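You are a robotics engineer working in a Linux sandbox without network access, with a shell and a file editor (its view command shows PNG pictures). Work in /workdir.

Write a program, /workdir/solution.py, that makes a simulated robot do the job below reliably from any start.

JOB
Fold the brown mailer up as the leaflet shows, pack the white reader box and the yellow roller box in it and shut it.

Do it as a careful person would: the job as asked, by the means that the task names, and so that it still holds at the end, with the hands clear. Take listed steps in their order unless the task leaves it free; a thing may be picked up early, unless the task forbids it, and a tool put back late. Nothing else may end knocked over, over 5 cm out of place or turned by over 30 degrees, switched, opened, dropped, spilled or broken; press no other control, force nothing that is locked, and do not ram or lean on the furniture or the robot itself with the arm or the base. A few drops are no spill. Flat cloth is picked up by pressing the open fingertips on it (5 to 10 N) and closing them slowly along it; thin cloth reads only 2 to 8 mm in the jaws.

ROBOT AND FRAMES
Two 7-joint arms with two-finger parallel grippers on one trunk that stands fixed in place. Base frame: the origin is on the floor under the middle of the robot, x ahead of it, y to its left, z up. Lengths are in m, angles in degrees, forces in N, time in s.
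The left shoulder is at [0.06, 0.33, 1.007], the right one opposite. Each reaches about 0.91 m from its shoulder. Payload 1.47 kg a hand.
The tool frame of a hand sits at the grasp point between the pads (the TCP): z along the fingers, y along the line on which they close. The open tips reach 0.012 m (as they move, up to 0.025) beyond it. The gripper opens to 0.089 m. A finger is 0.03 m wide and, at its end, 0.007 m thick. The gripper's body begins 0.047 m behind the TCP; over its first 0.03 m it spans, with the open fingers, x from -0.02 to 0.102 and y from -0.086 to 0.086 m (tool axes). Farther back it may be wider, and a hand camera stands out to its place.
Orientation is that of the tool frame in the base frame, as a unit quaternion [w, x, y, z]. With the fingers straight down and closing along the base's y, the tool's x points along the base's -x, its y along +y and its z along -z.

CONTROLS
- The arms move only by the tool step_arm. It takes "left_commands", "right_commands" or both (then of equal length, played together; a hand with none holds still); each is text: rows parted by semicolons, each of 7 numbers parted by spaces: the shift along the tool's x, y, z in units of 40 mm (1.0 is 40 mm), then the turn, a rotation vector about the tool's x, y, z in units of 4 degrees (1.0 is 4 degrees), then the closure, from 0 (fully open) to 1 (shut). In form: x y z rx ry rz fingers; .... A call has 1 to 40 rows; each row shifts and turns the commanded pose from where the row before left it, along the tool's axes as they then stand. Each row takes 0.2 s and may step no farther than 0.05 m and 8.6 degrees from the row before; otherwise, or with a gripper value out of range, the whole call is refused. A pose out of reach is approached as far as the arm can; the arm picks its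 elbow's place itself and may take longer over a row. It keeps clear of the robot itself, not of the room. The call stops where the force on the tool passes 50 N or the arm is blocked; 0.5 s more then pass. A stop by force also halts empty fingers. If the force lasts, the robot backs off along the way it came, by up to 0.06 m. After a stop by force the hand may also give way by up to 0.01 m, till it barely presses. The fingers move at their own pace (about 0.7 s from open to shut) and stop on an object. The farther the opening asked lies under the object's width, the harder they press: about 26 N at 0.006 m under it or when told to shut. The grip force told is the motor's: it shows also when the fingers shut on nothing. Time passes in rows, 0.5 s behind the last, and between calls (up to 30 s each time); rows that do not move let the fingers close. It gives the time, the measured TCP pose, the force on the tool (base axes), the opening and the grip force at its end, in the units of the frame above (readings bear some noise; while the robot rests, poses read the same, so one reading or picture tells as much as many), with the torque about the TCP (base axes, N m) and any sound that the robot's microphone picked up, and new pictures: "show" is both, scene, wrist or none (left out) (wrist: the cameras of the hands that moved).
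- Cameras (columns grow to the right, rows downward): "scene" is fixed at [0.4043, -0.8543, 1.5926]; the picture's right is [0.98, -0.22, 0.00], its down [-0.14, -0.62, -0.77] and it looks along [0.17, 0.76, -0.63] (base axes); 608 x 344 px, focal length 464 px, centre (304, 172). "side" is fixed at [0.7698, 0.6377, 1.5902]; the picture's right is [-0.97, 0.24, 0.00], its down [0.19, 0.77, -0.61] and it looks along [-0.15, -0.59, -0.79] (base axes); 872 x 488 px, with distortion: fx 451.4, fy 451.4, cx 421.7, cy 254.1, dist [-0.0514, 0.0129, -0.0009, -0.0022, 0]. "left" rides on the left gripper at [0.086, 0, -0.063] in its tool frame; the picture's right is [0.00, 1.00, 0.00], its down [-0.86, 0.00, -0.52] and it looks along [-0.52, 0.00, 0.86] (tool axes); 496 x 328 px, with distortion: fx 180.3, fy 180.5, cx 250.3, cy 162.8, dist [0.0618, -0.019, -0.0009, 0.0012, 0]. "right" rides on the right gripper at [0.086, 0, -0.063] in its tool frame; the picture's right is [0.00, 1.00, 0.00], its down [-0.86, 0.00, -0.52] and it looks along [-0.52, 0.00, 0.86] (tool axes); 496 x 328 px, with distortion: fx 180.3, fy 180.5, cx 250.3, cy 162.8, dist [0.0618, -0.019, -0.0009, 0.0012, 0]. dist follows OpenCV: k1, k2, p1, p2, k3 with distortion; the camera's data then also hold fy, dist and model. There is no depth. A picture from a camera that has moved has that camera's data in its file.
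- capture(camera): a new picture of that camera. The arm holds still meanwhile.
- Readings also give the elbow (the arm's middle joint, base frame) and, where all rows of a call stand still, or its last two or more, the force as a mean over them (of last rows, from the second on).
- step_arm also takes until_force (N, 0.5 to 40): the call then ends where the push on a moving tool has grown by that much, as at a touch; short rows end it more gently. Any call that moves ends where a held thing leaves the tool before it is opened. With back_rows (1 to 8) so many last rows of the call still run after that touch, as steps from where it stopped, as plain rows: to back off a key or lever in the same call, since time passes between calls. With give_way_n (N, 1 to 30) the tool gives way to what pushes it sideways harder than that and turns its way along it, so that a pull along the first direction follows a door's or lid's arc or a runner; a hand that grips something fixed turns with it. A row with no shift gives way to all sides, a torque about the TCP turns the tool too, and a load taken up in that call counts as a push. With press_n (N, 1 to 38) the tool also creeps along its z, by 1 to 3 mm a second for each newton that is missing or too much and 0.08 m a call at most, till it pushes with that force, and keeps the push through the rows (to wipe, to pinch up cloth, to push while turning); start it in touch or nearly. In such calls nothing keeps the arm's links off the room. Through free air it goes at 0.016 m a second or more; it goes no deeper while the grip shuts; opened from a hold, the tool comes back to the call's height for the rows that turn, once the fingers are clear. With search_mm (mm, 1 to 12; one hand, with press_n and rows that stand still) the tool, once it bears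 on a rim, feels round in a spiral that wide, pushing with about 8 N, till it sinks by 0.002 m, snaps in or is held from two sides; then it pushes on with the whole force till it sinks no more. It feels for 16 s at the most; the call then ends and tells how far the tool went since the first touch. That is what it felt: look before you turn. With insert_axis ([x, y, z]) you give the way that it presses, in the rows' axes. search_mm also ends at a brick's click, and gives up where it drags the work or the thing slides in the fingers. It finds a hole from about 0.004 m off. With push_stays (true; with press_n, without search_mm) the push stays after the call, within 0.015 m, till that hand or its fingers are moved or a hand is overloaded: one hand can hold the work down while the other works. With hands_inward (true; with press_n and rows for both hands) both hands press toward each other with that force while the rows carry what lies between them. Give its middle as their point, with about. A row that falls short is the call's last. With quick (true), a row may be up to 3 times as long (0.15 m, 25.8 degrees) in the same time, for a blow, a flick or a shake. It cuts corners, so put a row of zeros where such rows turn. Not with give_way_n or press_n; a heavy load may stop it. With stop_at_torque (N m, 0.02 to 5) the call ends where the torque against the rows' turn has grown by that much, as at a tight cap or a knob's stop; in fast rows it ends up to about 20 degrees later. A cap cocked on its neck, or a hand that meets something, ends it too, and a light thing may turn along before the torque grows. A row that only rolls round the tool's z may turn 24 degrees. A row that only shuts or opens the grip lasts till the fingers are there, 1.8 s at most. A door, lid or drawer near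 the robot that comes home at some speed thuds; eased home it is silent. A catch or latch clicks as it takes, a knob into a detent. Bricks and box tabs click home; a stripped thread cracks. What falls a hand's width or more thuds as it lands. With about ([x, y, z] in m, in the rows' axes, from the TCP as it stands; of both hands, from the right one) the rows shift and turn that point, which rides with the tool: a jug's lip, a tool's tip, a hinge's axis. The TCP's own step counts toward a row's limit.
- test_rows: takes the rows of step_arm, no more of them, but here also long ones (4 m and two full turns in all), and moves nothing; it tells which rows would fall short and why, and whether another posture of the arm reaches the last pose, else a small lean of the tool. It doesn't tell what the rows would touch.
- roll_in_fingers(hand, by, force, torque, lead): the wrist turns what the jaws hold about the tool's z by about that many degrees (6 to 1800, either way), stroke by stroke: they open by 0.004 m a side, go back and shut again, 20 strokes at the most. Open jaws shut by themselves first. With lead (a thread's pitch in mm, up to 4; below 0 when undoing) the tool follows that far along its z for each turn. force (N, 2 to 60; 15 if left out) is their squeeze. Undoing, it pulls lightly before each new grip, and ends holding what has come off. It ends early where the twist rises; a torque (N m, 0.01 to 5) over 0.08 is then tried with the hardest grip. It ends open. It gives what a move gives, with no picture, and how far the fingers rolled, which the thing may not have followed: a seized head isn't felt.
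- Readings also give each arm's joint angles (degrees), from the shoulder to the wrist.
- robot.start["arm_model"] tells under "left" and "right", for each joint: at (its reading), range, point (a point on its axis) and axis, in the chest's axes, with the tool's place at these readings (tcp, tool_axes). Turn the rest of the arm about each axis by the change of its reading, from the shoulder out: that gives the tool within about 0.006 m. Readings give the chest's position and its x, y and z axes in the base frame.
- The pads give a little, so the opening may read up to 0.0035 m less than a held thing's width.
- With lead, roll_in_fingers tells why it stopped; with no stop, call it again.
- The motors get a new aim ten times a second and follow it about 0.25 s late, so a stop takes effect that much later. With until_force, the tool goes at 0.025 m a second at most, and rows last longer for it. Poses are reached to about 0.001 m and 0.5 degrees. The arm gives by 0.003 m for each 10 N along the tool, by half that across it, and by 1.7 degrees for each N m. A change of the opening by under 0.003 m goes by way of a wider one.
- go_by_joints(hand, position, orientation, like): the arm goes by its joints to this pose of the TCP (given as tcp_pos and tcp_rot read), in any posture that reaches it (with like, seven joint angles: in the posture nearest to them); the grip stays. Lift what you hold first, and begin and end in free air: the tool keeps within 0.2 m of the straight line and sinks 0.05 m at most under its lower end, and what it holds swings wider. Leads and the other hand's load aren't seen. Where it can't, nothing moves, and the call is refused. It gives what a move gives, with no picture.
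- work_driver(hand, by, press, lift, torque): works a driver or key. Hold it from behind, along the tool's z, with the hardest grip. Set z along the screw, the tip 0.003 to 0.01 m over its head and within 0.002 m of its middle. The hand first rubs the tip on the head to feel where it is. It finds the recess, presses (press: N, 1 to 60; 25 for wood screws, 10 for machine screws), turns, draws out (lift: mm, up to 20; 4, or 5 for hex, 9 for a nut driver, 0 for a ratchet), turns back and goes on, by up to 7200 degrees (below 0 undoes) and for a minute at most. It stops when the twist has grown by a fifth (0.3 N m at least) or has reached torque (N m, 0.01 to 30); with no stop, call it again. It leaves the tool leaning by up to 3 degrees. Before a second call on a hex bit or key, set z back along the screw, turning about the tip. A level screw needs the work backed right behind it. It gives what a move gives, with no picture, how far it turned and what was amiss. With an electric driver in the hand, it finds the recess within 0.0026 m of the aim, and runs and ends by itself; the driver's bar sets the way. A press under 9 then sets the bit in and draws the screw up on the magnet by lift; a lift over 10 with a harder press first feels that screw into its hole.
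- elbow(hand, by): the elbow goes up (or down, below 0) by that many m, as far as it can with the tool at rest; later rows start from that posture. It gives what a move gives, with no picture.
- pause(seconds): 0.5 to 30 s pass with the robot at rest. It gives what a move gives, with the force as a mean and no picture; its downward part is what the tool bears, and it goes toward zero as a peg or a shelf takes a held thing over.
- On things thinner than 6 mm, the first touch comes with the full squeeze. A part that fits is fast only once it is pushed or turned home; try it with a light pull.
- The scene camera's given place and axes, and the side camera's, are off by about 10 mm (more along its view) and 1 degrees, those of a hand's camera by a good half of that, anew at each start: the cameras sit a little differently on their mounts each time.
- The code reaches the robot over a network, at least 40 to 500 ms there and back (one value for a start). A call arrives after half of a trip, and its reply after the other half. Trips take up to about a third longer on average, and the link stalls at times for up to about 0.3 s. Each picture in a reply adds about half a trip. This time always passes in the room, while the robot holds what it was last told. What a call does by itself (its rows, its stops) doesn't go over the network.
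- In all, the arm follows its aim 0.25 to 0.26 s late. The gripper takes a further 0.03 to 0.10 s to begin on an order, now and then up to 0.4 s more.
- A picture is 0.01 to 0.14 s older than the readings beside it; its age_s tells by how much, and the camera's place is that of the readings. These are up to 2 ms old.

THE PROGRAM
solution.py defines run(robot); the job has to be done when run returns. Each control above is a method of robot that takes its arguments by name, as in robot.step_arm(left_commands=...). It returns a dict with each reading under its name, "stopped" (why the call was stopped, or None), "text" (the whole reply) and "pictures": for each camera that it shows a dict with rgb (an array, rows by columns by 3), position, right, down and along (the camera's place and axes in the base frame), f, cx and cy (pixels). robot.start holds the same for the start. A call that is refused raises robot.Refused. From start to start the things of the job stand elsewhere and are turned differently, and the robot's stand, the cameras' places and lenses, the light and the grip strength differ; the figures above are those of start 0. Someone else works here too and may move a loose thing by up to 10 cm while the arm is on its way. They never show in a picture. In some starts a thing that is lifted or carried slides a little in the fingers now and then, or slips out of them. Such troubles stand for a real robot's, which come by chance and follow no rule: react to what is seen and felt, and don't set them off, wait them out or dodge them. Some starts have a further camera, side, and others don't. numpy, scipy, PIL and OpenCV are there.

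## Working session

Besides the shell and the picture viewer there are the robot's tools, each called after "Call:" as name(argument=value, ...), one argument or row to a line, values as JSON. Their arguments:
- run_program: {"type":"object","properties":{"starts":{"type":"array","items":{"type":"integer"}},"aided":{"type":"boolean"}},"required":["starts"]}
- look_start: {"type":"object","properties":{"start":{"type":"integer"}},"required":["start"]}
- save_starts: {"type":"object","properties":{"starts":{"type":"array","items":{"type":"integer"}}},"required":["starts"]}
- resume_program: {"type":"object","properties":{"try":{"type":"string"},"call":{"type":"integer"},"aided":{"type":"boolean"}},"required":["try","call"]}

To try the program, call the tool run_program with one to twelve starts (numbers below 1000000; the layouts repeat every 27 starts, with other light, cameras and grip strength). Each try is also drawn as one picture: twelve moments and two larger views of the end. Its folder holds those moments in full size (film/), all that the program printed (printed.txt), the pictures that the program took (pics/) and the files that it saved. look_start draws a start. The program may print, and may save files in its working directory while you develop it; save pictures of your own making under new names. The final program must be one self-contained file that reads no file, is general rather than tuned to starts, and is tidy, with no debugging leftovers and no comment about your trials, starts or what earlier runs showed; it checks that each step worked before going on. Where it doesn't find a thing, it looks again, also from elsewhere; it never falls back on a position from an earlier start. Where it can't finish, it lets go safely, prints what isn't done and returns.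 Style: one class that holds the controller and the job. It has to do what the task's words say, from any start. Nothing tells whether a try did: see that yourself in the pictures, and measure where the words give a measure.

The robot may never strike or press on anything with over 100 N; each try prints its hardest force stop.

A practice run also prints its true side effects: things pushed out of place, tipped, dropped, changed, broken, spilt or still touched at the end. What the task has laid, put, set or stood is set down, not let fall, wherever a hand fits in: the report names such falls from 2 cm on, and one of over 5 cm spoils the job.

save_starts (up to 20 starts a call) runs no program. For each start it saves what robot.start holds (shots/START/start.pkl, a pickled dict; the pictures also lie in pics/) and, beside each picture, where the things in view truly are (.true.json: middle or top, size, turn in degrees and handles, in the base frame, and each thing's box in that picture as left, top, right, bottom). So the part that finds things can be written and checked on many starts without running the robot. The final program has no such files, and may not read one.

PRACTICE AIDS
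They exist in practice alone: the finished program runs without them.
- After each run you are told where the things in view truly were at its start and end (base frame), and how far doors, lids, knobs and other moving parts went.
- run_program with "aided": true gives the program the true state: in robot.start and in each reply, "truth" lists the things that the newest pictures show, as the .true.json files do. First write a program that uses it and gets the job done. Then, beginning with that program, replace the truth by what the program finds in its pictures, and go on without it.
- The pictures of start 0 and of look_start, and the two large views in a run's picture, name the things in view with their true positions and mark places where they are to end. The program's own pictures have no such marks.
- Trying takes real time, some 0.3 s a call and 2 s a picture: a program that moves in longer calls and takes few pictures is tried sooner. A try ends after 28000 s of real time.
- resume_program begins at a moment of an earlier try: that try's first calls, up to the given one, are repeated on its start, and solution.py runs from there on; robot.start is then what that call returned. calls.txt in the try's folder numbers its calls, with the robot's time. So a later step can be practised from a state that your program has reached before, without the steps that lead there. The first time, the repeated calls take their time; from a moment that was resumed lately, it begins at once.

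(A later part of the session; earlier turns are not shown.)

```bash
cd /workdir && cat solution.py && cat dev.py && cat steps.py
```

```text
import sys; sys.path.insert(0,'/workdir')
from steps import *
def run(robot):
    c=C(robot); c.verbose=False; c.frame([.463,.057],-90.3); c.g['left']=1; c.g['right']=1
    roll(c,1,skip=True)
import numpy as np, os, sys, time
from scipy.spatial.transform import Rotation as Rot
np.set_printoptions(suppress=True,precision=1,linewidth=200)
DOWN=np.diag([-1.,1,-1])
def Rz(a): return Rot.from_euler('z',a,degrees=True).as_matrix()
def Ry(a): return Rot.from_euler('y',a,degrees=True).as_matrix()
def Rx(a): return Rot.from_euler('x',a,degrees=True).as_matrix()
def tipz(g):
    w=0.0889*(1-g)/2
    y=w-0.0090
    return np.sqrt(0.055**2-y*y)-0.04204+0.012
def ori(cam,lean=0,to=0):
    """fingers down, camera side towards azimuth cam (mailer frame), hand leaning towards azimuth 'to'"""
    return Rz(to)@Ry(lean)@Rz(-to)@Rz(cam-180)@DOWN
from kin import Arm
class C:
    def __init__(s,robot):
        s.r=robot; s.last=robot.start; s.g={h:(1. if s.last[h+'_opening']<0.003 else max(0,1-s.last[h+'_opening']/0.0889)) for h in('left','right')}
        s.cmd={h:s.pose(h) for h in s.g}; s.lost={h:True for h in s.g}; s.T={}; s.upd(s.last)
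        import pickle; st=robot.start if 'arm_model' in robot.start else pickle.load(open('/workdir/shots/0/start.pkl','rb'))
        s.arm={h:Arm(st['arm_model'][h],np.array(st['chest position'])) for h in s.g}
    def upd(s,rep):
        t=rep.get('truth')
        if t is None: return []
        if isinstance(t,dict): t=t['things']
        for x in t: s.T[x['name']]=x
        return t
    def frame(s,c=None,yaw=None):
        m=s.T.get('brown mailer')
        if c is None: c=m['centre'];yaw=m['yaw']
        s.O=np.array([c[0],c[1],0.74]); s.M=Rz(yaw)
    def see(s,*cams,tag=''):
        out={}
        for c in cams:
            for x in s.upd(s.r.capture(camera=c)):
                if 'now' in x: out[x['name'][13:]]=x['now']
                if x['name']=='brown mailer': out['M']=(x['centre'],x['yaw'],x['tilt'])
        if out: print('SEE',tag,{k:v for k,v in out.items() if k=='M' or abs(v)>0.5})
    def pose(s,h):
        q=s.last[h+'_tcp_rot']
        return np.array(s.last[h+'_tcp_pos']),Rot.from_quat([q[1],q[2],q[3],q[0]]).as_matrix()
    def tip(s,h,off=(0,0,0)):
        p,R=s.pose(h); g=1-s.last[h+'_opening']/0.0889
        return s.M.T@(p+R@(np.array(off)/1000+[0,0,tipz(g)])-s.O)*1000
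    def W(s,p,R,g,off=(0,0,0)):
        """waypoint: point (tip centre + off, mm, tool axes) at p (mm, mailer frame)"""
        Rw=s.M@R
        return (s.O+s.M@np.array(p,float)/1000-Rw@(np.array(off)/1000+[0,0,tipz(g)]),Rw,g)
    def play(s,left=None,right=None,step=0.04,ang=8.5,tag='',**kw):
        paths={h:w for h,w in(('left',left),('right',right)) if w}
        n=max(len(w) for w in paths.values())
        rows={h:[] for h in paths}; cur={h:(*s.cmd[h],s.g[h]) for h in paths}
        for i in range(n):
            tg={h:w[min(i,len(w)-1)] for h,w in paths.items()}
            rv={h:Rot.from_matrix(cur[h][1].T@tg[h][1]).as_rotvec() for h in paths}
            k=int(max(max(1,np.ceil(np.linalg.norm(tg[h][0]-cur[h][0])/step-1e-6),np.ceil(np.degrees(np.linalg.norm(rv[h]))/(23.5 if np.linalg.norm(rv[h][:2])<1e-5 and np.linalg.norm(tg[h][0]-cur[h][0])<1e-6 else ang)-1e-6)) for h in paths))
            for h in paths:
                Rc=cur[h][1]
                for j in range(k):
                    d=Rc.T@(tg[h][0]-cur[h][0])/k/0.04
                    rows[h].append(' '.join('%.5f'%x for x in [*d,*(np.degrees(rv[h])/k/4),tg[h][2]]))
                    Rc=Rc@Rot.from_rotvec(rv[h]/k).as_matrix()
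                cur[h]=tg[h]
        N=len(next(iter(rows.values())))
        for a in range(0,N,40):
            s.last=s.r.step_arm(**{h+'_commands':';'.join(r[a:a+40]) for h,r in rows.items()},**kw)
            if s.last['stopped']: break
        if 'held thing left' in (s.last['stopped'] or ''):
            print('   (left the tool: again)')
            for h in s.g: s.cmd[h]=s.pose(h) if h in paths else s.cmd[h]
            return s.play(left,right,step,ang,tag,**kw)
        if s.last['stopped'] and 'until_force' not in kw: print('STOP',s.last['stopped']); s.see('side'); raise SystemExit
        for h in paths:
            s.g[h]=cur[h][2]; p,R=s.pose(h)
            e=np.linalg.norm(p-cur[h][0])*1000; ea=np.degrees(Rot.from_matrix(R.T@cur[h][1]).magnitude())
            bad=bool(s.last['stopped']) or 'press_n' in kw or 'out of reach' in s.last['text']
            free=np.linalg.norm(s.last[h+'_force'])<2
            if bad: s.cmd[h]=(p,R); s.lost[h]=True
            elif s.lost[h] and free: s.cmd[h]=(p,R); s.lost[h]=False
            else: s.cmd[h]=cur[h][:2]
            if s.verbose: print(tag,h[0],'tip',s.tip(h),'err',s.M.T@(p-cur[h][0])*1000,'%.1f'%ea,'F',s.M.T@s.last[h+'_force'],'op %.1f'%(s.last[h+'_opening']*1000),'t',s.last['clock'],(s.last['stopped'] or '')[:60])
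        for l in s.last['text'].split('\n'):
            if 'reach' in l or 'sound' in l or 'heard' in l or 'click' in l or ('stopped' in l and 'as much as was asked' not in l): print('   !!',l[:200])
    track=True; verbose=True
    def joints(s,h,w,like=None):
        if like is None:
            q,e=s.arm[h].natural(w[0],w[1]); like=[float(x) for x in np.degrees(q)]; print('like',np.degrees(q),e)
        q=Rot.from_matrix(w[1]).as_quat()
        s.last=s.r.go_by_joints(hand=h,position=[float(x) for x in w[0]],orientation=[float(q[3]),*map(float,q[:3])],like=like)
        s.cmd[h]=s.pose(h); print('joints',h,s.last[h+'_joint angles'],s.tip(h),s.last['clock'])

    def here(s,h,d=(0,0,0)):
        return (s.cmd[h][0]+s.M@np.array(d,float)/1000,s.cmd[h][1],s.g[h])
    def axis(s,h,d):
        return [float(x) for x in s.cmd[h][1].T@s.M@np.array(d,float)]
    def ang(s,*names):
        T={x['name']:x for x in s.upd(s.last)}; return [T.get('brown mailer '+n,{}).get('now') for n in names]
    def F(s,h): return s.M.T@s.last[h+'_force']

    def locate(s,*cams):
        """mailer frame from the true pivots"""
        PV={'back wall':(0,56.6),'front wall':(0,-56.5),'left outer wall':(-98.3,0),'right outer wall':(98.3,0)}
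        T={}
        for c in cams or ('side',):
            for x in s.upd(s.r.capture(camera=c)): T[x['name']]=x
        m=T.get('brown mailer')
        if m is None: print('NO MAILER') if hasattr(s.r,'work_driver') else 0; return
        ys=[]
        for n,x in T.items():
            k=n[13:]
            if k in('left outer wall','right outer wall','left wall top','right wall top','left inner wall','right inner wall'):
                d=(np.array(x['pivot'])-m['centre'])[:2]*(1 if k[0]=='r' else -1); ys.append(d*np.linalg.norm(d))
        yaw=m['yaw']
        if ys:
            d=np.sum(ys,0); y=np.degrees(np.arctan2(d[1],d[0])); yaw+=np.clip((y-yaw+180)%360-180,-.5,.5)
        s.frame(m['centre'],yaw); print('LOC',m['centre'],'%.1f'%yaw,m['tilt'],{n[13:]:x['now'] for n,x in T.items() if abs(x.get('now',0))>.5},'t',s.last['clock'])
    def hold(s,h,p,R,g,f=25,up=4,other=None,want=(0,0)):
        """p = tip centre on the card; lands the lowest corner"""
        w=44.5*(1-g)+4.6; z=2.5+15*abs(R[2,0])+w*abs(R[2,1])
        s.play(**{h:[s.W([p[0],p[1],z+up],R,g)]},**(other or {}))
        out=s.M.T@(s.cmd[h][0]-s.arm[h].P[0]); out=out[:2]/np.linalg.norm(out[:2])
        d=np.r_[-.25*f*out-.5*np.array(want),0]
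        s.play(**{h:[s.here(h,d*k) for k in(0,0,0,.3,.6,1,1,1)]},press_n=f,push_stays=True,insert_axis=s.axis(h,[0,0,-1]))
        print('hold',h,s.tip(h),s.F(h))
        for k in range(2):
            e=s.F(h)[:2]-want
            if np.linalg.norm(e)<5: break
            d=[*(e*.45),0]
            s.play(**{h:[s.here(h,d)]*3},press_n=f,push_stays=True,insert_axis=s.axis(h,[0,0,-1]))
            print(' trim',np.array(d),s.tip(h),s.F(h))
def look(d,cam):
    """hand along d (tip->wrist), camera side nearest to cam"""
    z=-np.array(d,float); z/=np.linalg.norm(z); x=np.array(cam,float); x-=z*(x@z); x/=np.linalg.norm(x)
    return np.column_stack([x,np.cross(z,x),z])
def sind(a): return np.sin(np.radians(a))
def cosd(a): return np.cos(np.radians(a))
CORN=np.array([[x,y,-h] for x in(-15,15) for y,h in((4.6,0),(-4.6,0),(11.5,7.5),(-11.5,7.5))])
def touch(p,n,R):
    """tip centre such that the closed fingers just reach the plane through p, pushing along n"""
    n=np.array(n,float); n/=np.linalg.norm(n)
    return np.array(p,float)-n*(CORN@R.T@n).max()
def mir(s,p): return np.array([s*p[0],*p[1:]],float)
def mirR(s,R): return R if s>0 else np.diag([-1.,1,1])@R@np.diag([1.,-1,1])
def slerp(A,B,k): return A@Rot.from_rotvec(k*Rot.from_matrix(A.T@B).as_rotvec()).as_matrix()
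HAND={1:'right',-1:'left'}
from dev import *
def settle(c,h,z,off):
    for k in range(3):
        e=z-c.tip(h,off)[2]
        if abs(e)<.25: break
        c.play(**{h:[c.here(h,[0,0,e])]})
def flip(c,A=65,N=10):
    W=c.W; off=(15,0,0); RL=ori(90,15,90); RR=ori(90,1,90); U=30
    c.hold('left',(-15,92),RL,0,f=30,other=dict(right=[W([U,-122,1.2],RR,1,off)]),want=(0,3))
    settle(c,'right',.4,off)
    c.play(right=[c.here('right')]*7,press_n=N,insert_axis=c.axis('right',[0,1,0]))
    t=c.tip('right',off);print('edge',t,c.F('right'),c.F('left'))
    r=min(56.5-t[1],175)
    P=lambda a,r:[U,56.5-r*cosd(a)-1.3*sind(a),1.2+r*sind(a)-1.3*cosd(a)]
    pre=lambda a:np.interp(a,[0,10,35,45,65],[0.5,1.5,2.5,5,20])
    c.play(right=[W(P(a,r-pre(a)),RR,1,off) for a in np.arange(2,A+1,3)])
    print('flip',c.tip('right',off),c.F('right'),c.F('left'),c.ang('front wall','back wall'))
    c.play(right=[W(P(a,r-20),RR,1,off) for a in (55,45)]+[W(P(35,r+5),RR,1,off),W(P(28,r+30),RR,1,off)])
    c.play(left=[c.here('left',[0,0,30]),W([-15,24,50],RL,0)])
    c.play(left=[W([-15,24,z],RL,0) for z in range(40,12,-4)])
def front(c,N=12,A=149):
    W=c.W; off=(15,0,0); RL=ori(90,20,90); RR=ori(90,1,90); U=35
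    c.hold('left',(-15,24),RL,0,f=30,other=dict(right=[W([U,-128,15],RR,1,off)]),want=(0,3))
    c.locate('side')
    c.play(right=[W([U,-122,1.2],RR,1,off)]); settle(c,'right',.4,off)
    c.play(right=[c.here('right')]*7,press_n=N,insert_axis=c.axis('right',[0,1,0]))
    t=c.tip('right',off);print('edge',t,c.F('right'))
    P=lambda a,r,u=U:[u,-56.5-r*cosd(a)-1.3*sind(a),1.2+r*sind(a)-1.3*cosd(a)]
    r=min(-56.5-t[1],61)-2
    c.play(right=[W(P(a,r),RR,1,off) for a in range(4,57,4)])
    print('lift',c.F('right'),c.ang('front wall'))
    R2=lambda a:ori(90,np.interp(a,[115,150],[35,17]),-90); U=80
    c.play(right=[W(P(56,70),RR,1,off),W(P(30,82,50),ori(90,15,-90),1,off),W([U,-130,20],R2(0),1,off)]+[W(P(a,52,U),R2(a),1,off) for a in [*range(20,141,10),A]])
    print('over',c.F('right'),c.ang('front wall','left front ear'))
    c.play(right=[W(P(a,54,U),R2(a),1,off) for a in range(135,70,-15)]+[W([U,-80,90],R2(0),1,off)])
    print('free',c.ang('front wall','left front ear','back wall'))
def arcpt(a,r,u): return np.array([u,56.5+r*cosd(a)+1.3*sind(a),1.2+r*sind(a)-1.3*cosd(a)])
def back(c,A=149):
    W=c.W; RL=ori(180,5,180)
    R0=look([.77,0,.64],[-1,0,0]); R1=look([.88,.15,.45],[-.3,0,1])
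    T=lambda a,r,u,R:W(touch(arcpt(a,r,u),[0,-sind(a),cosd(a)],R),R,1)
    c.play(left=[c.here('left',[0,0,25]),W([-60,0,90],ori(120),.2),W([-205,0,70],RL,.2)],right=[W([140,-80,110],ori(90,15,-45),1),W([230,60,110],ori(140,20,0),1),W([150,228,90],R0,1)])
    c.hold('left',(-205,0),RL,.2,f=25,other=dict(right=[W([115,228,50],R0,1),W([100,228,34],R0,1),W([76,228,33],R0,1)]))
    print('under',c.F('right'),c.ang('back wall','lid'))
    c.play(right=[T(a,r,66,slerp(R0,R1,k)) for a,r,k in((25,182,.3),(35,182,.7),(45,182,1),(55,182,1),(65,182,1))])
    R2=ori(180,28,45); RA=lambda a:slerp(R1,R2,np.interp(a,[95,135],[0,1])); r=lambda a:np.interp(a,[75,95,115,135,145],[180,150,100,60,52])
    c.play(right=[T(a,r(a),62,RA(a)) for a in [*range(75,136,10),140,145,A]])
    print('over',c.F('right'),c.ang('back wall','lid','tuck flap','right lid wing','left outer wall','right back ear','front wall')); c.see('side','scene')
    c.play(right=[T(a,r(a),62,RA(a)) for a in range(145,64,-10)]+[W([190,130,170],R1,1)])
    print('free',c.ang('back wall','lid','tuck flap','right lid wing','right back ear','front wall'))
def ear(c,s,k,E=152):
    """s side, k=+1 back, -1 front"""
    h=HAND[s]; W=lambda p,R:c.W(mir(s,p),mirR(s,R),1); names=[h+(' back' if k>0 else ' front')+' ear','back wall' if k>0 else 'front wall']
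    z=20 if k>0 else 16
    def P(e,r,R,lean):
        n=np.array([-sind(e),-k*cosd(e),0]); p=np.array([95+r*cosd(e),k*(56.5+z*np.tan(np.radians(lean))-r*sind(e)),z])
        return touch(p-1.3*n,n,R)
    if k>0: RR=lambda e:ori(np.interp(e,[0,120],[0,-25]),np.interp(e,[0,45,135],[30,30,15]),np.interp(e,[0,60,150],[0,0,-70])); r=lambda e:np.interp(e,[0,60,100],[52,45,38])
    else: RR=lambda e:ori(0,12,0); r=lambda e:np.interp(e,[0,60,100],[46,40,36])
    ln=(lambda e:np.interp(e,[0,90,150],[0,8,20])) if k>0 else (lambda e:15)
    p0=P(0,r(0),RR(0),15)+[0,k*(14 if k>0 else 30),0]
    c.play(**{h:[W(p0+[60,0,90],RR(0)),W(p0+[25,0,45],RR(0)),W(p0,RR(0))]+[W(P(e,r(e),RR(e),ln(e)),RR(e)) for e in range(0,91,15)]})
    print('ear90',c.F(h),c.ang(*names,h+' lid wing','lid'))
    c.play(**{h:[W(P(e,r(e),RR(e),ln(e)),RR(e)) for e in (105,120,135,E)]})
    print('earover',c.F(h),c.ang(*names,h+' lid wing','lid'))
    back=[P(e,r(e),RR(e),ln(e)) for e in (130,110,90,70)]
    c.play(**{h:[W(p,RR(e)) for p,e in zip(back,(130,110,90,70))]+[W(back[-1]+[45,-k*5,70],RR(70))]})
    print('earfree',c.ang(*names))
def begin(c):
    c.joints('left',c.W([-15,92,120],ori(90,15,90),0)); c.joints('right',c.W([30,-130,120],ori(90),1))
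def d2(a): return np.array([cosd(a),sind(a)])
def EP(c,s,u,z,g): return c.W(mir(s,[u,1,z]),mirR(s,ori(-90,9,-90)),g)
def pinch_ears(c,s,Z=26):
    h=HAND[s]; nm=[h+' front ear',h+' back ear','front wall','back wall',h+' outer wall']
    W=lambda u,z,g:EP(c,s,u,z,g)
    c.joints(h,c.W(mir(s,[110,-50,140]),mirR(s,ori(-90,9,-90)),.7)); c.play(**{h:[W(100,110,.7)]}); c.see(h)
    c.play(**{h:[W(100,90,.7),W(100,Z+4,.7),W(98,Z,.8),W(96,Z,.9),W(95,Z,1),W(95,Z,1)]}); print('pinched',c.tip(h),c.F(h),c.ang(*nm))
def press(c,h,f,n=8,**kw):
    out=c.M.T@(c.cmd[h][0]-c.arm[h].P[0]); d=np.r_[-.2*f*out[:2]/np.linalg.norm(out[:2]),0]
    c.play(**{h:[c.here(h,d*k) for k in np.interp(range(n),[1,n-3],[0,1])]},press_n=f,insert_axis=c.axis(h,[0,0,-1]),push_stays=True)
def drag(c,s):
    h=HAND[s]; nm=[h+' front ear',h+' back ear','front wall','back wall','lid']
    press(c,h,28,12); print('dragged',c.tip(h),c.F(h),c.ang(*nm))
def strip(t1,t2,r):
    """point on the outer face, r from the top hinge"""
    return np.array([98.3,1.2])+61*d2(t1)+r*d2(t1+t2)+1.25*d2(t1+t2-90)
def turn(c,w,p,axis,a):
    """waypoint w turned about the axis through p (mailer frame, mm)"""
    Q=c.M@Rot.from_rotvec(np.radians(a)*np.array(axis,float)).as_matrix()@c.M.T; P=c.O+c.M@np.array(p,float)/1000
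    return (P+Q@(w[0]-P),Q@w[1],w[2])
def FW(c,s,r,g,a=75,u=50): return c.W(mir(s,[u,-56.5-r*cosd(a),1.2+r*sind(a)]),mirR(s,ori(0,90-a,-90)),g)
def grab(c,s,press_n=15):
    h=HAND[s]
    c.play(**{h:[FW(c,s,110,.55,72),FW(c,s,60,.55,72),FW(c,s,18,.55,72),FW(c,s,18,.8,73),FW(c,s,18,1),FW(c,s,18,1)]})
    if press_n: press(c,h,press_n,6)
    c.locate('side'); print('grab',c.tip(h),c.F(h),c.last[h+'_opening'])
def drop(c,s):
    h=HAND[s]
    c.play(**{h:[FW(c,s,18,1),FW(c,s,18,.7),FW(c,s,18,.6,72),FW(c,s,110,.6,72),c.W(mir(s,[200,-40,170]),mirR(s,ori(0,10,0)),1)]})
def edge(a,t): return np.array([-98.3,1.2])+196.6*d2(a)+128*d2(a+t)
def EG(c,s,V,p,lean=35,az=180,hh=14):
    q=p+d2(-lean)*(15*abs(cosd(az))+11.5*abs(sind(az)))
    return c.W(mir(s,[q[0],V,q[1]]),mirR(s,ori(az,lean,0)),1,(0,0,-hh))
def logger(c,s):
    h=HAND[s]; o=HAND[-s]; nm=[h+x for x in(' outer wall',' wall top',' inner wall',' front ear',' back ear')]+['front wall','back wall']
    def log(t): print(t,'tip',c.tip(h),'op %.1f'%(c.last[h+'_opening']*1000),'F',c.F(h),c.F(o),c.ang(*nm))
    return log
def raise_(c,s,V=-10,T=9):
    h=HAND[s]; o=HAND[-s]; log=logger(c,s); E=lambda *a,**k:EG(c,s,V,*a,**k)
    w0=FW(c,-s,18,1); tilt=lambda a:turn(c,w0,[-s*98.3,0,0],[0,-s,0],a)
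    c.joints(h,E(np.array([245,120]))); c.see(h,'side')
    c.play(**{o:[tilt(a) for a in np.linspace(0,T,6)]}); log('tilted'); c.see('side')
    c.play(**{h:[E(edge(T,0)+[20,10],hh=28),E(edge(T,0)+[10,-3],hh=28),E(edge(T,0),hh=28)]})
    ks=np.linspace(.1,1,10)
    c.play(**{h:[E(edge(T*(1-k),40*k),hh=28-14*k) for k in ks],o:[tilt(T*(1-k)) for k in ks]}); log('flat')
    up=lambda t:E(edge(0,t),np.interp(t,[40,85],[35,0]),180,np.interp(t,[50,80],[14,22]))
    c.play(**{h:[up(t) for t in np.arange(45,96,5)]}); log('up')
    c.play(**{h:[up(t) for t in range(85,34,-10)]+[E(edge(0,35)+[35,10]),E(np.array([245,170]))]}); log('free')
def roll(c,s,V=-30,skip=False):
    h=HAND[s]; log=logger(c,s); E=lambda *a,**k:EG(c,s,V,*a,**k)
    def A(q,w=0,d=4.6,lean=0,hh=0): return c.W(mir(s,[q[0],V,q[1]]),mirR(s,ori(-90,lean,0)),1-w/88.9,(0,s*(w/2+d),-hh))
    if not skip: c.joints(h,E(np.array([245,150]))); c.see(h,'side')
    if not skip: c.play(**{h:[E(edge(0,25)+[25,15])]+[E(edge(0,t),np.interp(t,[40,80],[35,0]),np.interp(t,[60,90],[180,270]),np.interp(t,[50,80],[14,22])) for t in np.arange(25,91,5)]}); log('up')
    if not skip: c.play(**{h:[A(strip(90,t,47),0,11.5,0,7.5) for t in range(5,46,5)]}); log(45)
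    c.play(**{h:[A(strip(90,45+4.5*i,44+.5*i),6.5*i,6) for i in range(1,11)]}); log(90)
    def P3(t,r):
        f=90+t; q=np.array([91.4,62.2])+r*d2(f)+1.25*d2(f-90); return A(q,100-q[0],0)
    c.play(**{h:[P3(t,r) for t,r in((100,44),(110,42),(120,40))]}); log(120)
    c.play(**{h:[P3(t,r) for t,r in((130,38),(140,36),(150,34))]}); log(150)
    c.play(**{h:[P3(t,r) for t,r in((160,34),(170,35),(180,36))]}); log(180); c.see(h)
    R=mirR(s,ori(-90))
    c.play(**{h:[c.W(mir(s,[95,V,26]),R,.95)]*3}); log('pinch')
    c.play(**{h:[c.W(mir(s,[95,V,28]),R,.75)]*3}); log('open')
    c.see(h,'side')
def ease(c,h,w):
    """take the push off and bring the measured pose to w"""
    for k in range(3):
        e=c.M.T@(w[0]-c.pose(h)[0])*1000; F=c.F(h)
        if k==0: e=e+F/2.6
        elif np.linalg.norm(e)<.7: break
        c.play(**{h:[c.here(h,e/2),c.here(h,e)]}); print('  ease',c.tip(h),c.F(h))
    c.cmd[h]=c.pose(h); c.lost[h]=False
def EW(c,s,u,z,g,v=1): return c.W(mir(s,[u,v,z]),mirR(s,ori(-90,9,-90)),g)
def upright(c,s):
    """hand s takes the ears while the other holds the front wall"""
    h,o=HAND[s],HAND[-s]; nm=[h+' front ear',h+' back ear','front wall','back wall',h+' outer wall']; Z=31
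    W=lambda u,z,g,v=6.5:EW(c,s,u,z,g,v)
    c.joints(h,W(125,150,1,-30)); c.play(**{h:[W(100,110,.7)],o:[FW(c,-s,18,1,a) for a in (80,85,91)]}); press(c,o,10,5); c.locate(h,'side')
    c.play(**{h:[W(100,90,.7),W(100,Z+4,.7),W(98,Z,.8),W(95,Z,.9),W(93,Z,1),W(92,Z,1)]}); print('pinched',c.tip(h),c.F(h),c.ang(*nm))
    for k in range(3):
        if k: c.play(**{h:[c.here(h)]*8},press_n=38,insert_axis=c.axis(h,[0,0,-1]),push_stays=True)
        else: press(c,h,38,14)
        print('dragged',c.tip(h),c.F(h),c.F(o),c.ang(*nm))
        if c.tip(h)[2]<7: break
    p=c.tip(h); ease(c,h,W(p[0],p[2]+3.5,1,p[1])); print('eased',c.ang(*nm))
    c.play(**{o:[FW(c,-s,18,1,91),FW(c,-s,18,.7,91),FW(c,-s,18,.6,91),FW(c,-s,110,.6,91)]})
def lock(c,s):
    h,o=HAND[s],HAND[-s]; nm=[h+' front ear',h+' back ear','front wall','back wall',h+' outer wall']
    W=lambda u,z,g:EW(c,s,u,z,g)
    c.joints(h,EW(c,s,110,140,.7,-50)); c.play(**{h:[W(98,110,.7)]}); c.locate(h,'side')
    c.play(**{h:[W(98,90,.7),W(98,30,.7),W(95,24,.8),W(91,18,.9),W(91,8,.9)]})
    press(c,h,20,6); print('landed',c.tip(h),c.F(h),c.ang(*nm))
    c.play(**{h:[c.here(h)[:2]+(1,)]*3},press_n=22,insert_axis=c.axis(h,[0,0,-1]),push_stays=True); print('locked',c.tip(h),c.F(h),c.ang(*nm))
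    p=c.tip(o); W=lambda u,z,g,v=p[1]:EW(c,-s,u,z,g,v)
    c.play(**{o:[W(-s*p[0],p[2],.9),W(94,20,.85),W(99,40,.75),W(100,110,.75),W(130,150,1,-30)]})
```

```bash
cd /workdir; ls runs | tail -5
```

```text
033_start25
034_start25
035_start25
036_start25
037_start25
```

Call:
resume_program(
  try="037_start25",
  call=106,
  aided=true,
)

```text
start 25: the program ran to its end; ended at 242 s after 10 calls; force stops 0; side effects: spares is still touched; spares left front ear is still touched; spares left back ear is still touched; spares right inner is still touched; spares left side is still touched; picture: runs/038_start25/film.png
truly, at the start (base frame, m): brown mailer middle [0.459, 0.057, 0.741], turned -91.0 degrees; white reader box middle [0.629, -0.264, 0.749], turned 149.0 degrees; brown mailer inside top [0.463, 0.057, 0.743], turned -91.0 degrees; yellow roller box middle [0.692, 0.27, 0.749], turned 108.0 degrees; brown mailer left inner wall middle [0.461, 0.253, 0.741], turned to 0.0 degrees (shut 90.0, open 0.0); brown mailer left wall top middle [0.461, 0.22, 0.741], turned to 0.0 degrees (shut 90.0, open 0.0); brown mailer left outer wall middle [0.461, 0.186, 0.741], turned to -0.0 degrees (shut 90.0, open 0.0); brown mailer left front ear middle [0.375, 0.178, 0.741], turned to -0.0 degrees (shut 90.0, open 0.0); red keypad box middle [0.508, 0.344, 0.749], turned -99.0 degrees; brown mailer left back ear middle [0.546, 0.176, 0.741], turned to 0.0 degrees (shut 90.0, open 0.0); spare printer module middle [0.607, 0.294, 0.756], turned -68.0 degrees; brown mailer front wall middle [0.373, 0.058, 0.741], turned to 0.0 degrees (shut 90.0, open 0.0); brown mailer right inner wall middle [0.458, -0.139, 0.741], turned to 0.0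 degrees (shut 90.0, open 0.0); brown mailer right wall top middle [0.458, -0.106, 0.741], turned to 0.0 degrees (shut 90.0, open 0.0); brown mailer left lid wing middle [0.633, 0.165, 0.741], turned to 0.0 degrees (shut 90.0, open 0.0); brown mailer back wall middle [0.547, 0.056, 0.741], turned to -0.0 degrees (shut 90.0, open 0.0)
truly, at the end (base frame, m): brown mailer middle [0.463, 0.057, 0.741], turned -91.0 degrees; white reader box middle [0.629, -0.264, 0.749], turned 149.0 degrees; brown mailer inside top [0.467, 0.057, 0.743], turned -91.0 degrees; yellow roller box middle [0.692, 0.27, 0.749], turned 108.0 degrees; brown mailer right front ear middle [0.431, -0.038, 0.77], turned to 89.5 degrees (shut 90.0, open 0.0); brown mailer left front ear middle [0.433, 0.15, 0.77], turned to 94.4 degrees (shut 90.0, open 0.0); brown mailer right wall top middle [0.462, -0.039, 0.802], turned to 95.9 degrees (shut 90.0, open 0.0); brown mailer left back ear middle [0.496, 0.15, 0.771], turned to 94.2 degrees (shut 90.0, open 0.0); brown mailer left outer wall middle [0.464, 0.182, 0.757], turned to 31.1 degrees (shut 90.0, open 0.0); brown mailer right inner wall middle [0.462, -0.026, 0.774], turned to 65.5 degrees (shut 90.0, open 0.0); brown mailer right outer wall middle [0.462, -0.042, 0.772], turned to 89.1 degrees (shut 90.0, open 0.0); brown mailer left wall top middle [0.464, 0.211, 0.775], turned to 1.1 degrees (shut 90.0, open 0.0); brown mailer right back ear middle [0.494, -0.038, 0.771], turned to 89.4 degrees (shut 90.0, open 0.0); brown mailer left inner wall middle [0.464, 0.238, 0.793], turned to 1.2 degrees (shut 90.0, open 0.0); brown mailer front wall middle [0.407, 0.058, 0.772], turned to 91.2 degrees (shut 90.0, open 0.0); brown mailer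 left lid wing middle [0.518, 0.166, 0.858], turned to 0.5 degrees (shut 90.0, open 0.0)
truly, parts that move: brown mailer left inner wall turns from 90 (shut) to 0 (open) degrees: 0 at the start, 0 to 1.3 on the way, 1.2 at the end; brown mailer left wall top turns from 90 (shut) to 0 (open) degrees: 0 at the start, 0 to 1.3 on the way, 1.1 at the end; brown mailer left outer wall turns from 90 (shut) to 0 (open) degrees: -0 at the start, -0 to 42.2 on the way, 31.1 at the end; brown mailer left front ear turns from 90 (shut) to 0 (open) degrees: -0 at the start, -0 to 94.7 on the way, 94.4 at the end; brown mailer left back ear turns from 90 (shut) to 0 (open) degrees: 0 at the start, 0 to 94.6 on the way, 94.2 at the end; brown mailer front wall turns from 90 (shut) to 0 (open) degrees: 0 at the start, 0 to 92.4 on the way, 91.2 at the end; brown mailer right inner wall turns from 90 (shut) to 0 (open) degrees: 0 at the start, 0 to 65.5 on the way, 65.5 at the end; brown mailer right wall top turns from 90 (shut) to 0 (open) degrees: 0 at the start, 0 to 99.6 on the way, 95.9 at the end
90 tip [ 86.9 -29.7  63. ] op 65.2 F [0.3 0.  0.9] [-1.5 -0.8 21.7] [88.1, 84.4, 9.8, 89.4, 89.4, 91.2, None]
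120 tip [ 77.6 -29.4  43.7] op 43.7 F [ 0.8 -0.5  2.8] [-1.9 -0.8 22.5] [90.4, 99.6, 17.7, 90.0, 90.0, 91.2, None]
   (left the tool: again)
150 tip [ 85.7 -29.   35.3] op 27.4 F [-1.1 -0.8  3.4] [-2.4 -1.6 21.8] [90.4, 99.4, 45.8, 90.0, 90.0, 91.2, None]
180 tip [ 90.6 -29.   32.7] op 19.2 F [-1.5 -2.5 11.4] [-1.5 -0.9 20.6] [89.1, 97.9, 62.9, 89.5, 89.4, 91.2, None]
SEE  {'M': ([0.463, 0.057, 0.741], -91.0, 0), 'right front ear': 89.5, 'right wall top': 97.9, 'left front ear': 94.4, 'left back ear': 94.2, 'left outer wall': 31.1, 'right inner wall': 62.9, 'right outer wall': 89.1, 'left wall top': 1.1, 'right back ear': 89.4, 'left inner wall': 1.2, 'front wall': 91.2}
pinch tip [ 90.6 -28.9  32.7] op 19.2 F [-2.4 -2.9 12. ] [-1.   0.4 21.4] [89.1, 97.5, 63.4, 89.5, 89.4, 91.2, None]
open tip [ 91.6 -29.7  28.4] op 23.5 F [-6.   1.3 -0.5] [-0.8 -1.7 21.6] [89.1, 96.0, 65.4, 89.5, 89.4, 91.2, None]
SEE  {'M': ([0.463, 0.057, 0.741], -91.0, 0), 'right front ear': 89.5, 'left front ear': 94.4, 'right wall top': 96.0, 'left back ear': 94.2, 'left outer wall': 31.1, 'right inner wall': 65.5, 'right outer wall': 89.1, 'left wall top': 1.1, 'right back ear': 89.4, 'left inner wall': 1.2, 'front wall': 91.2}
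```

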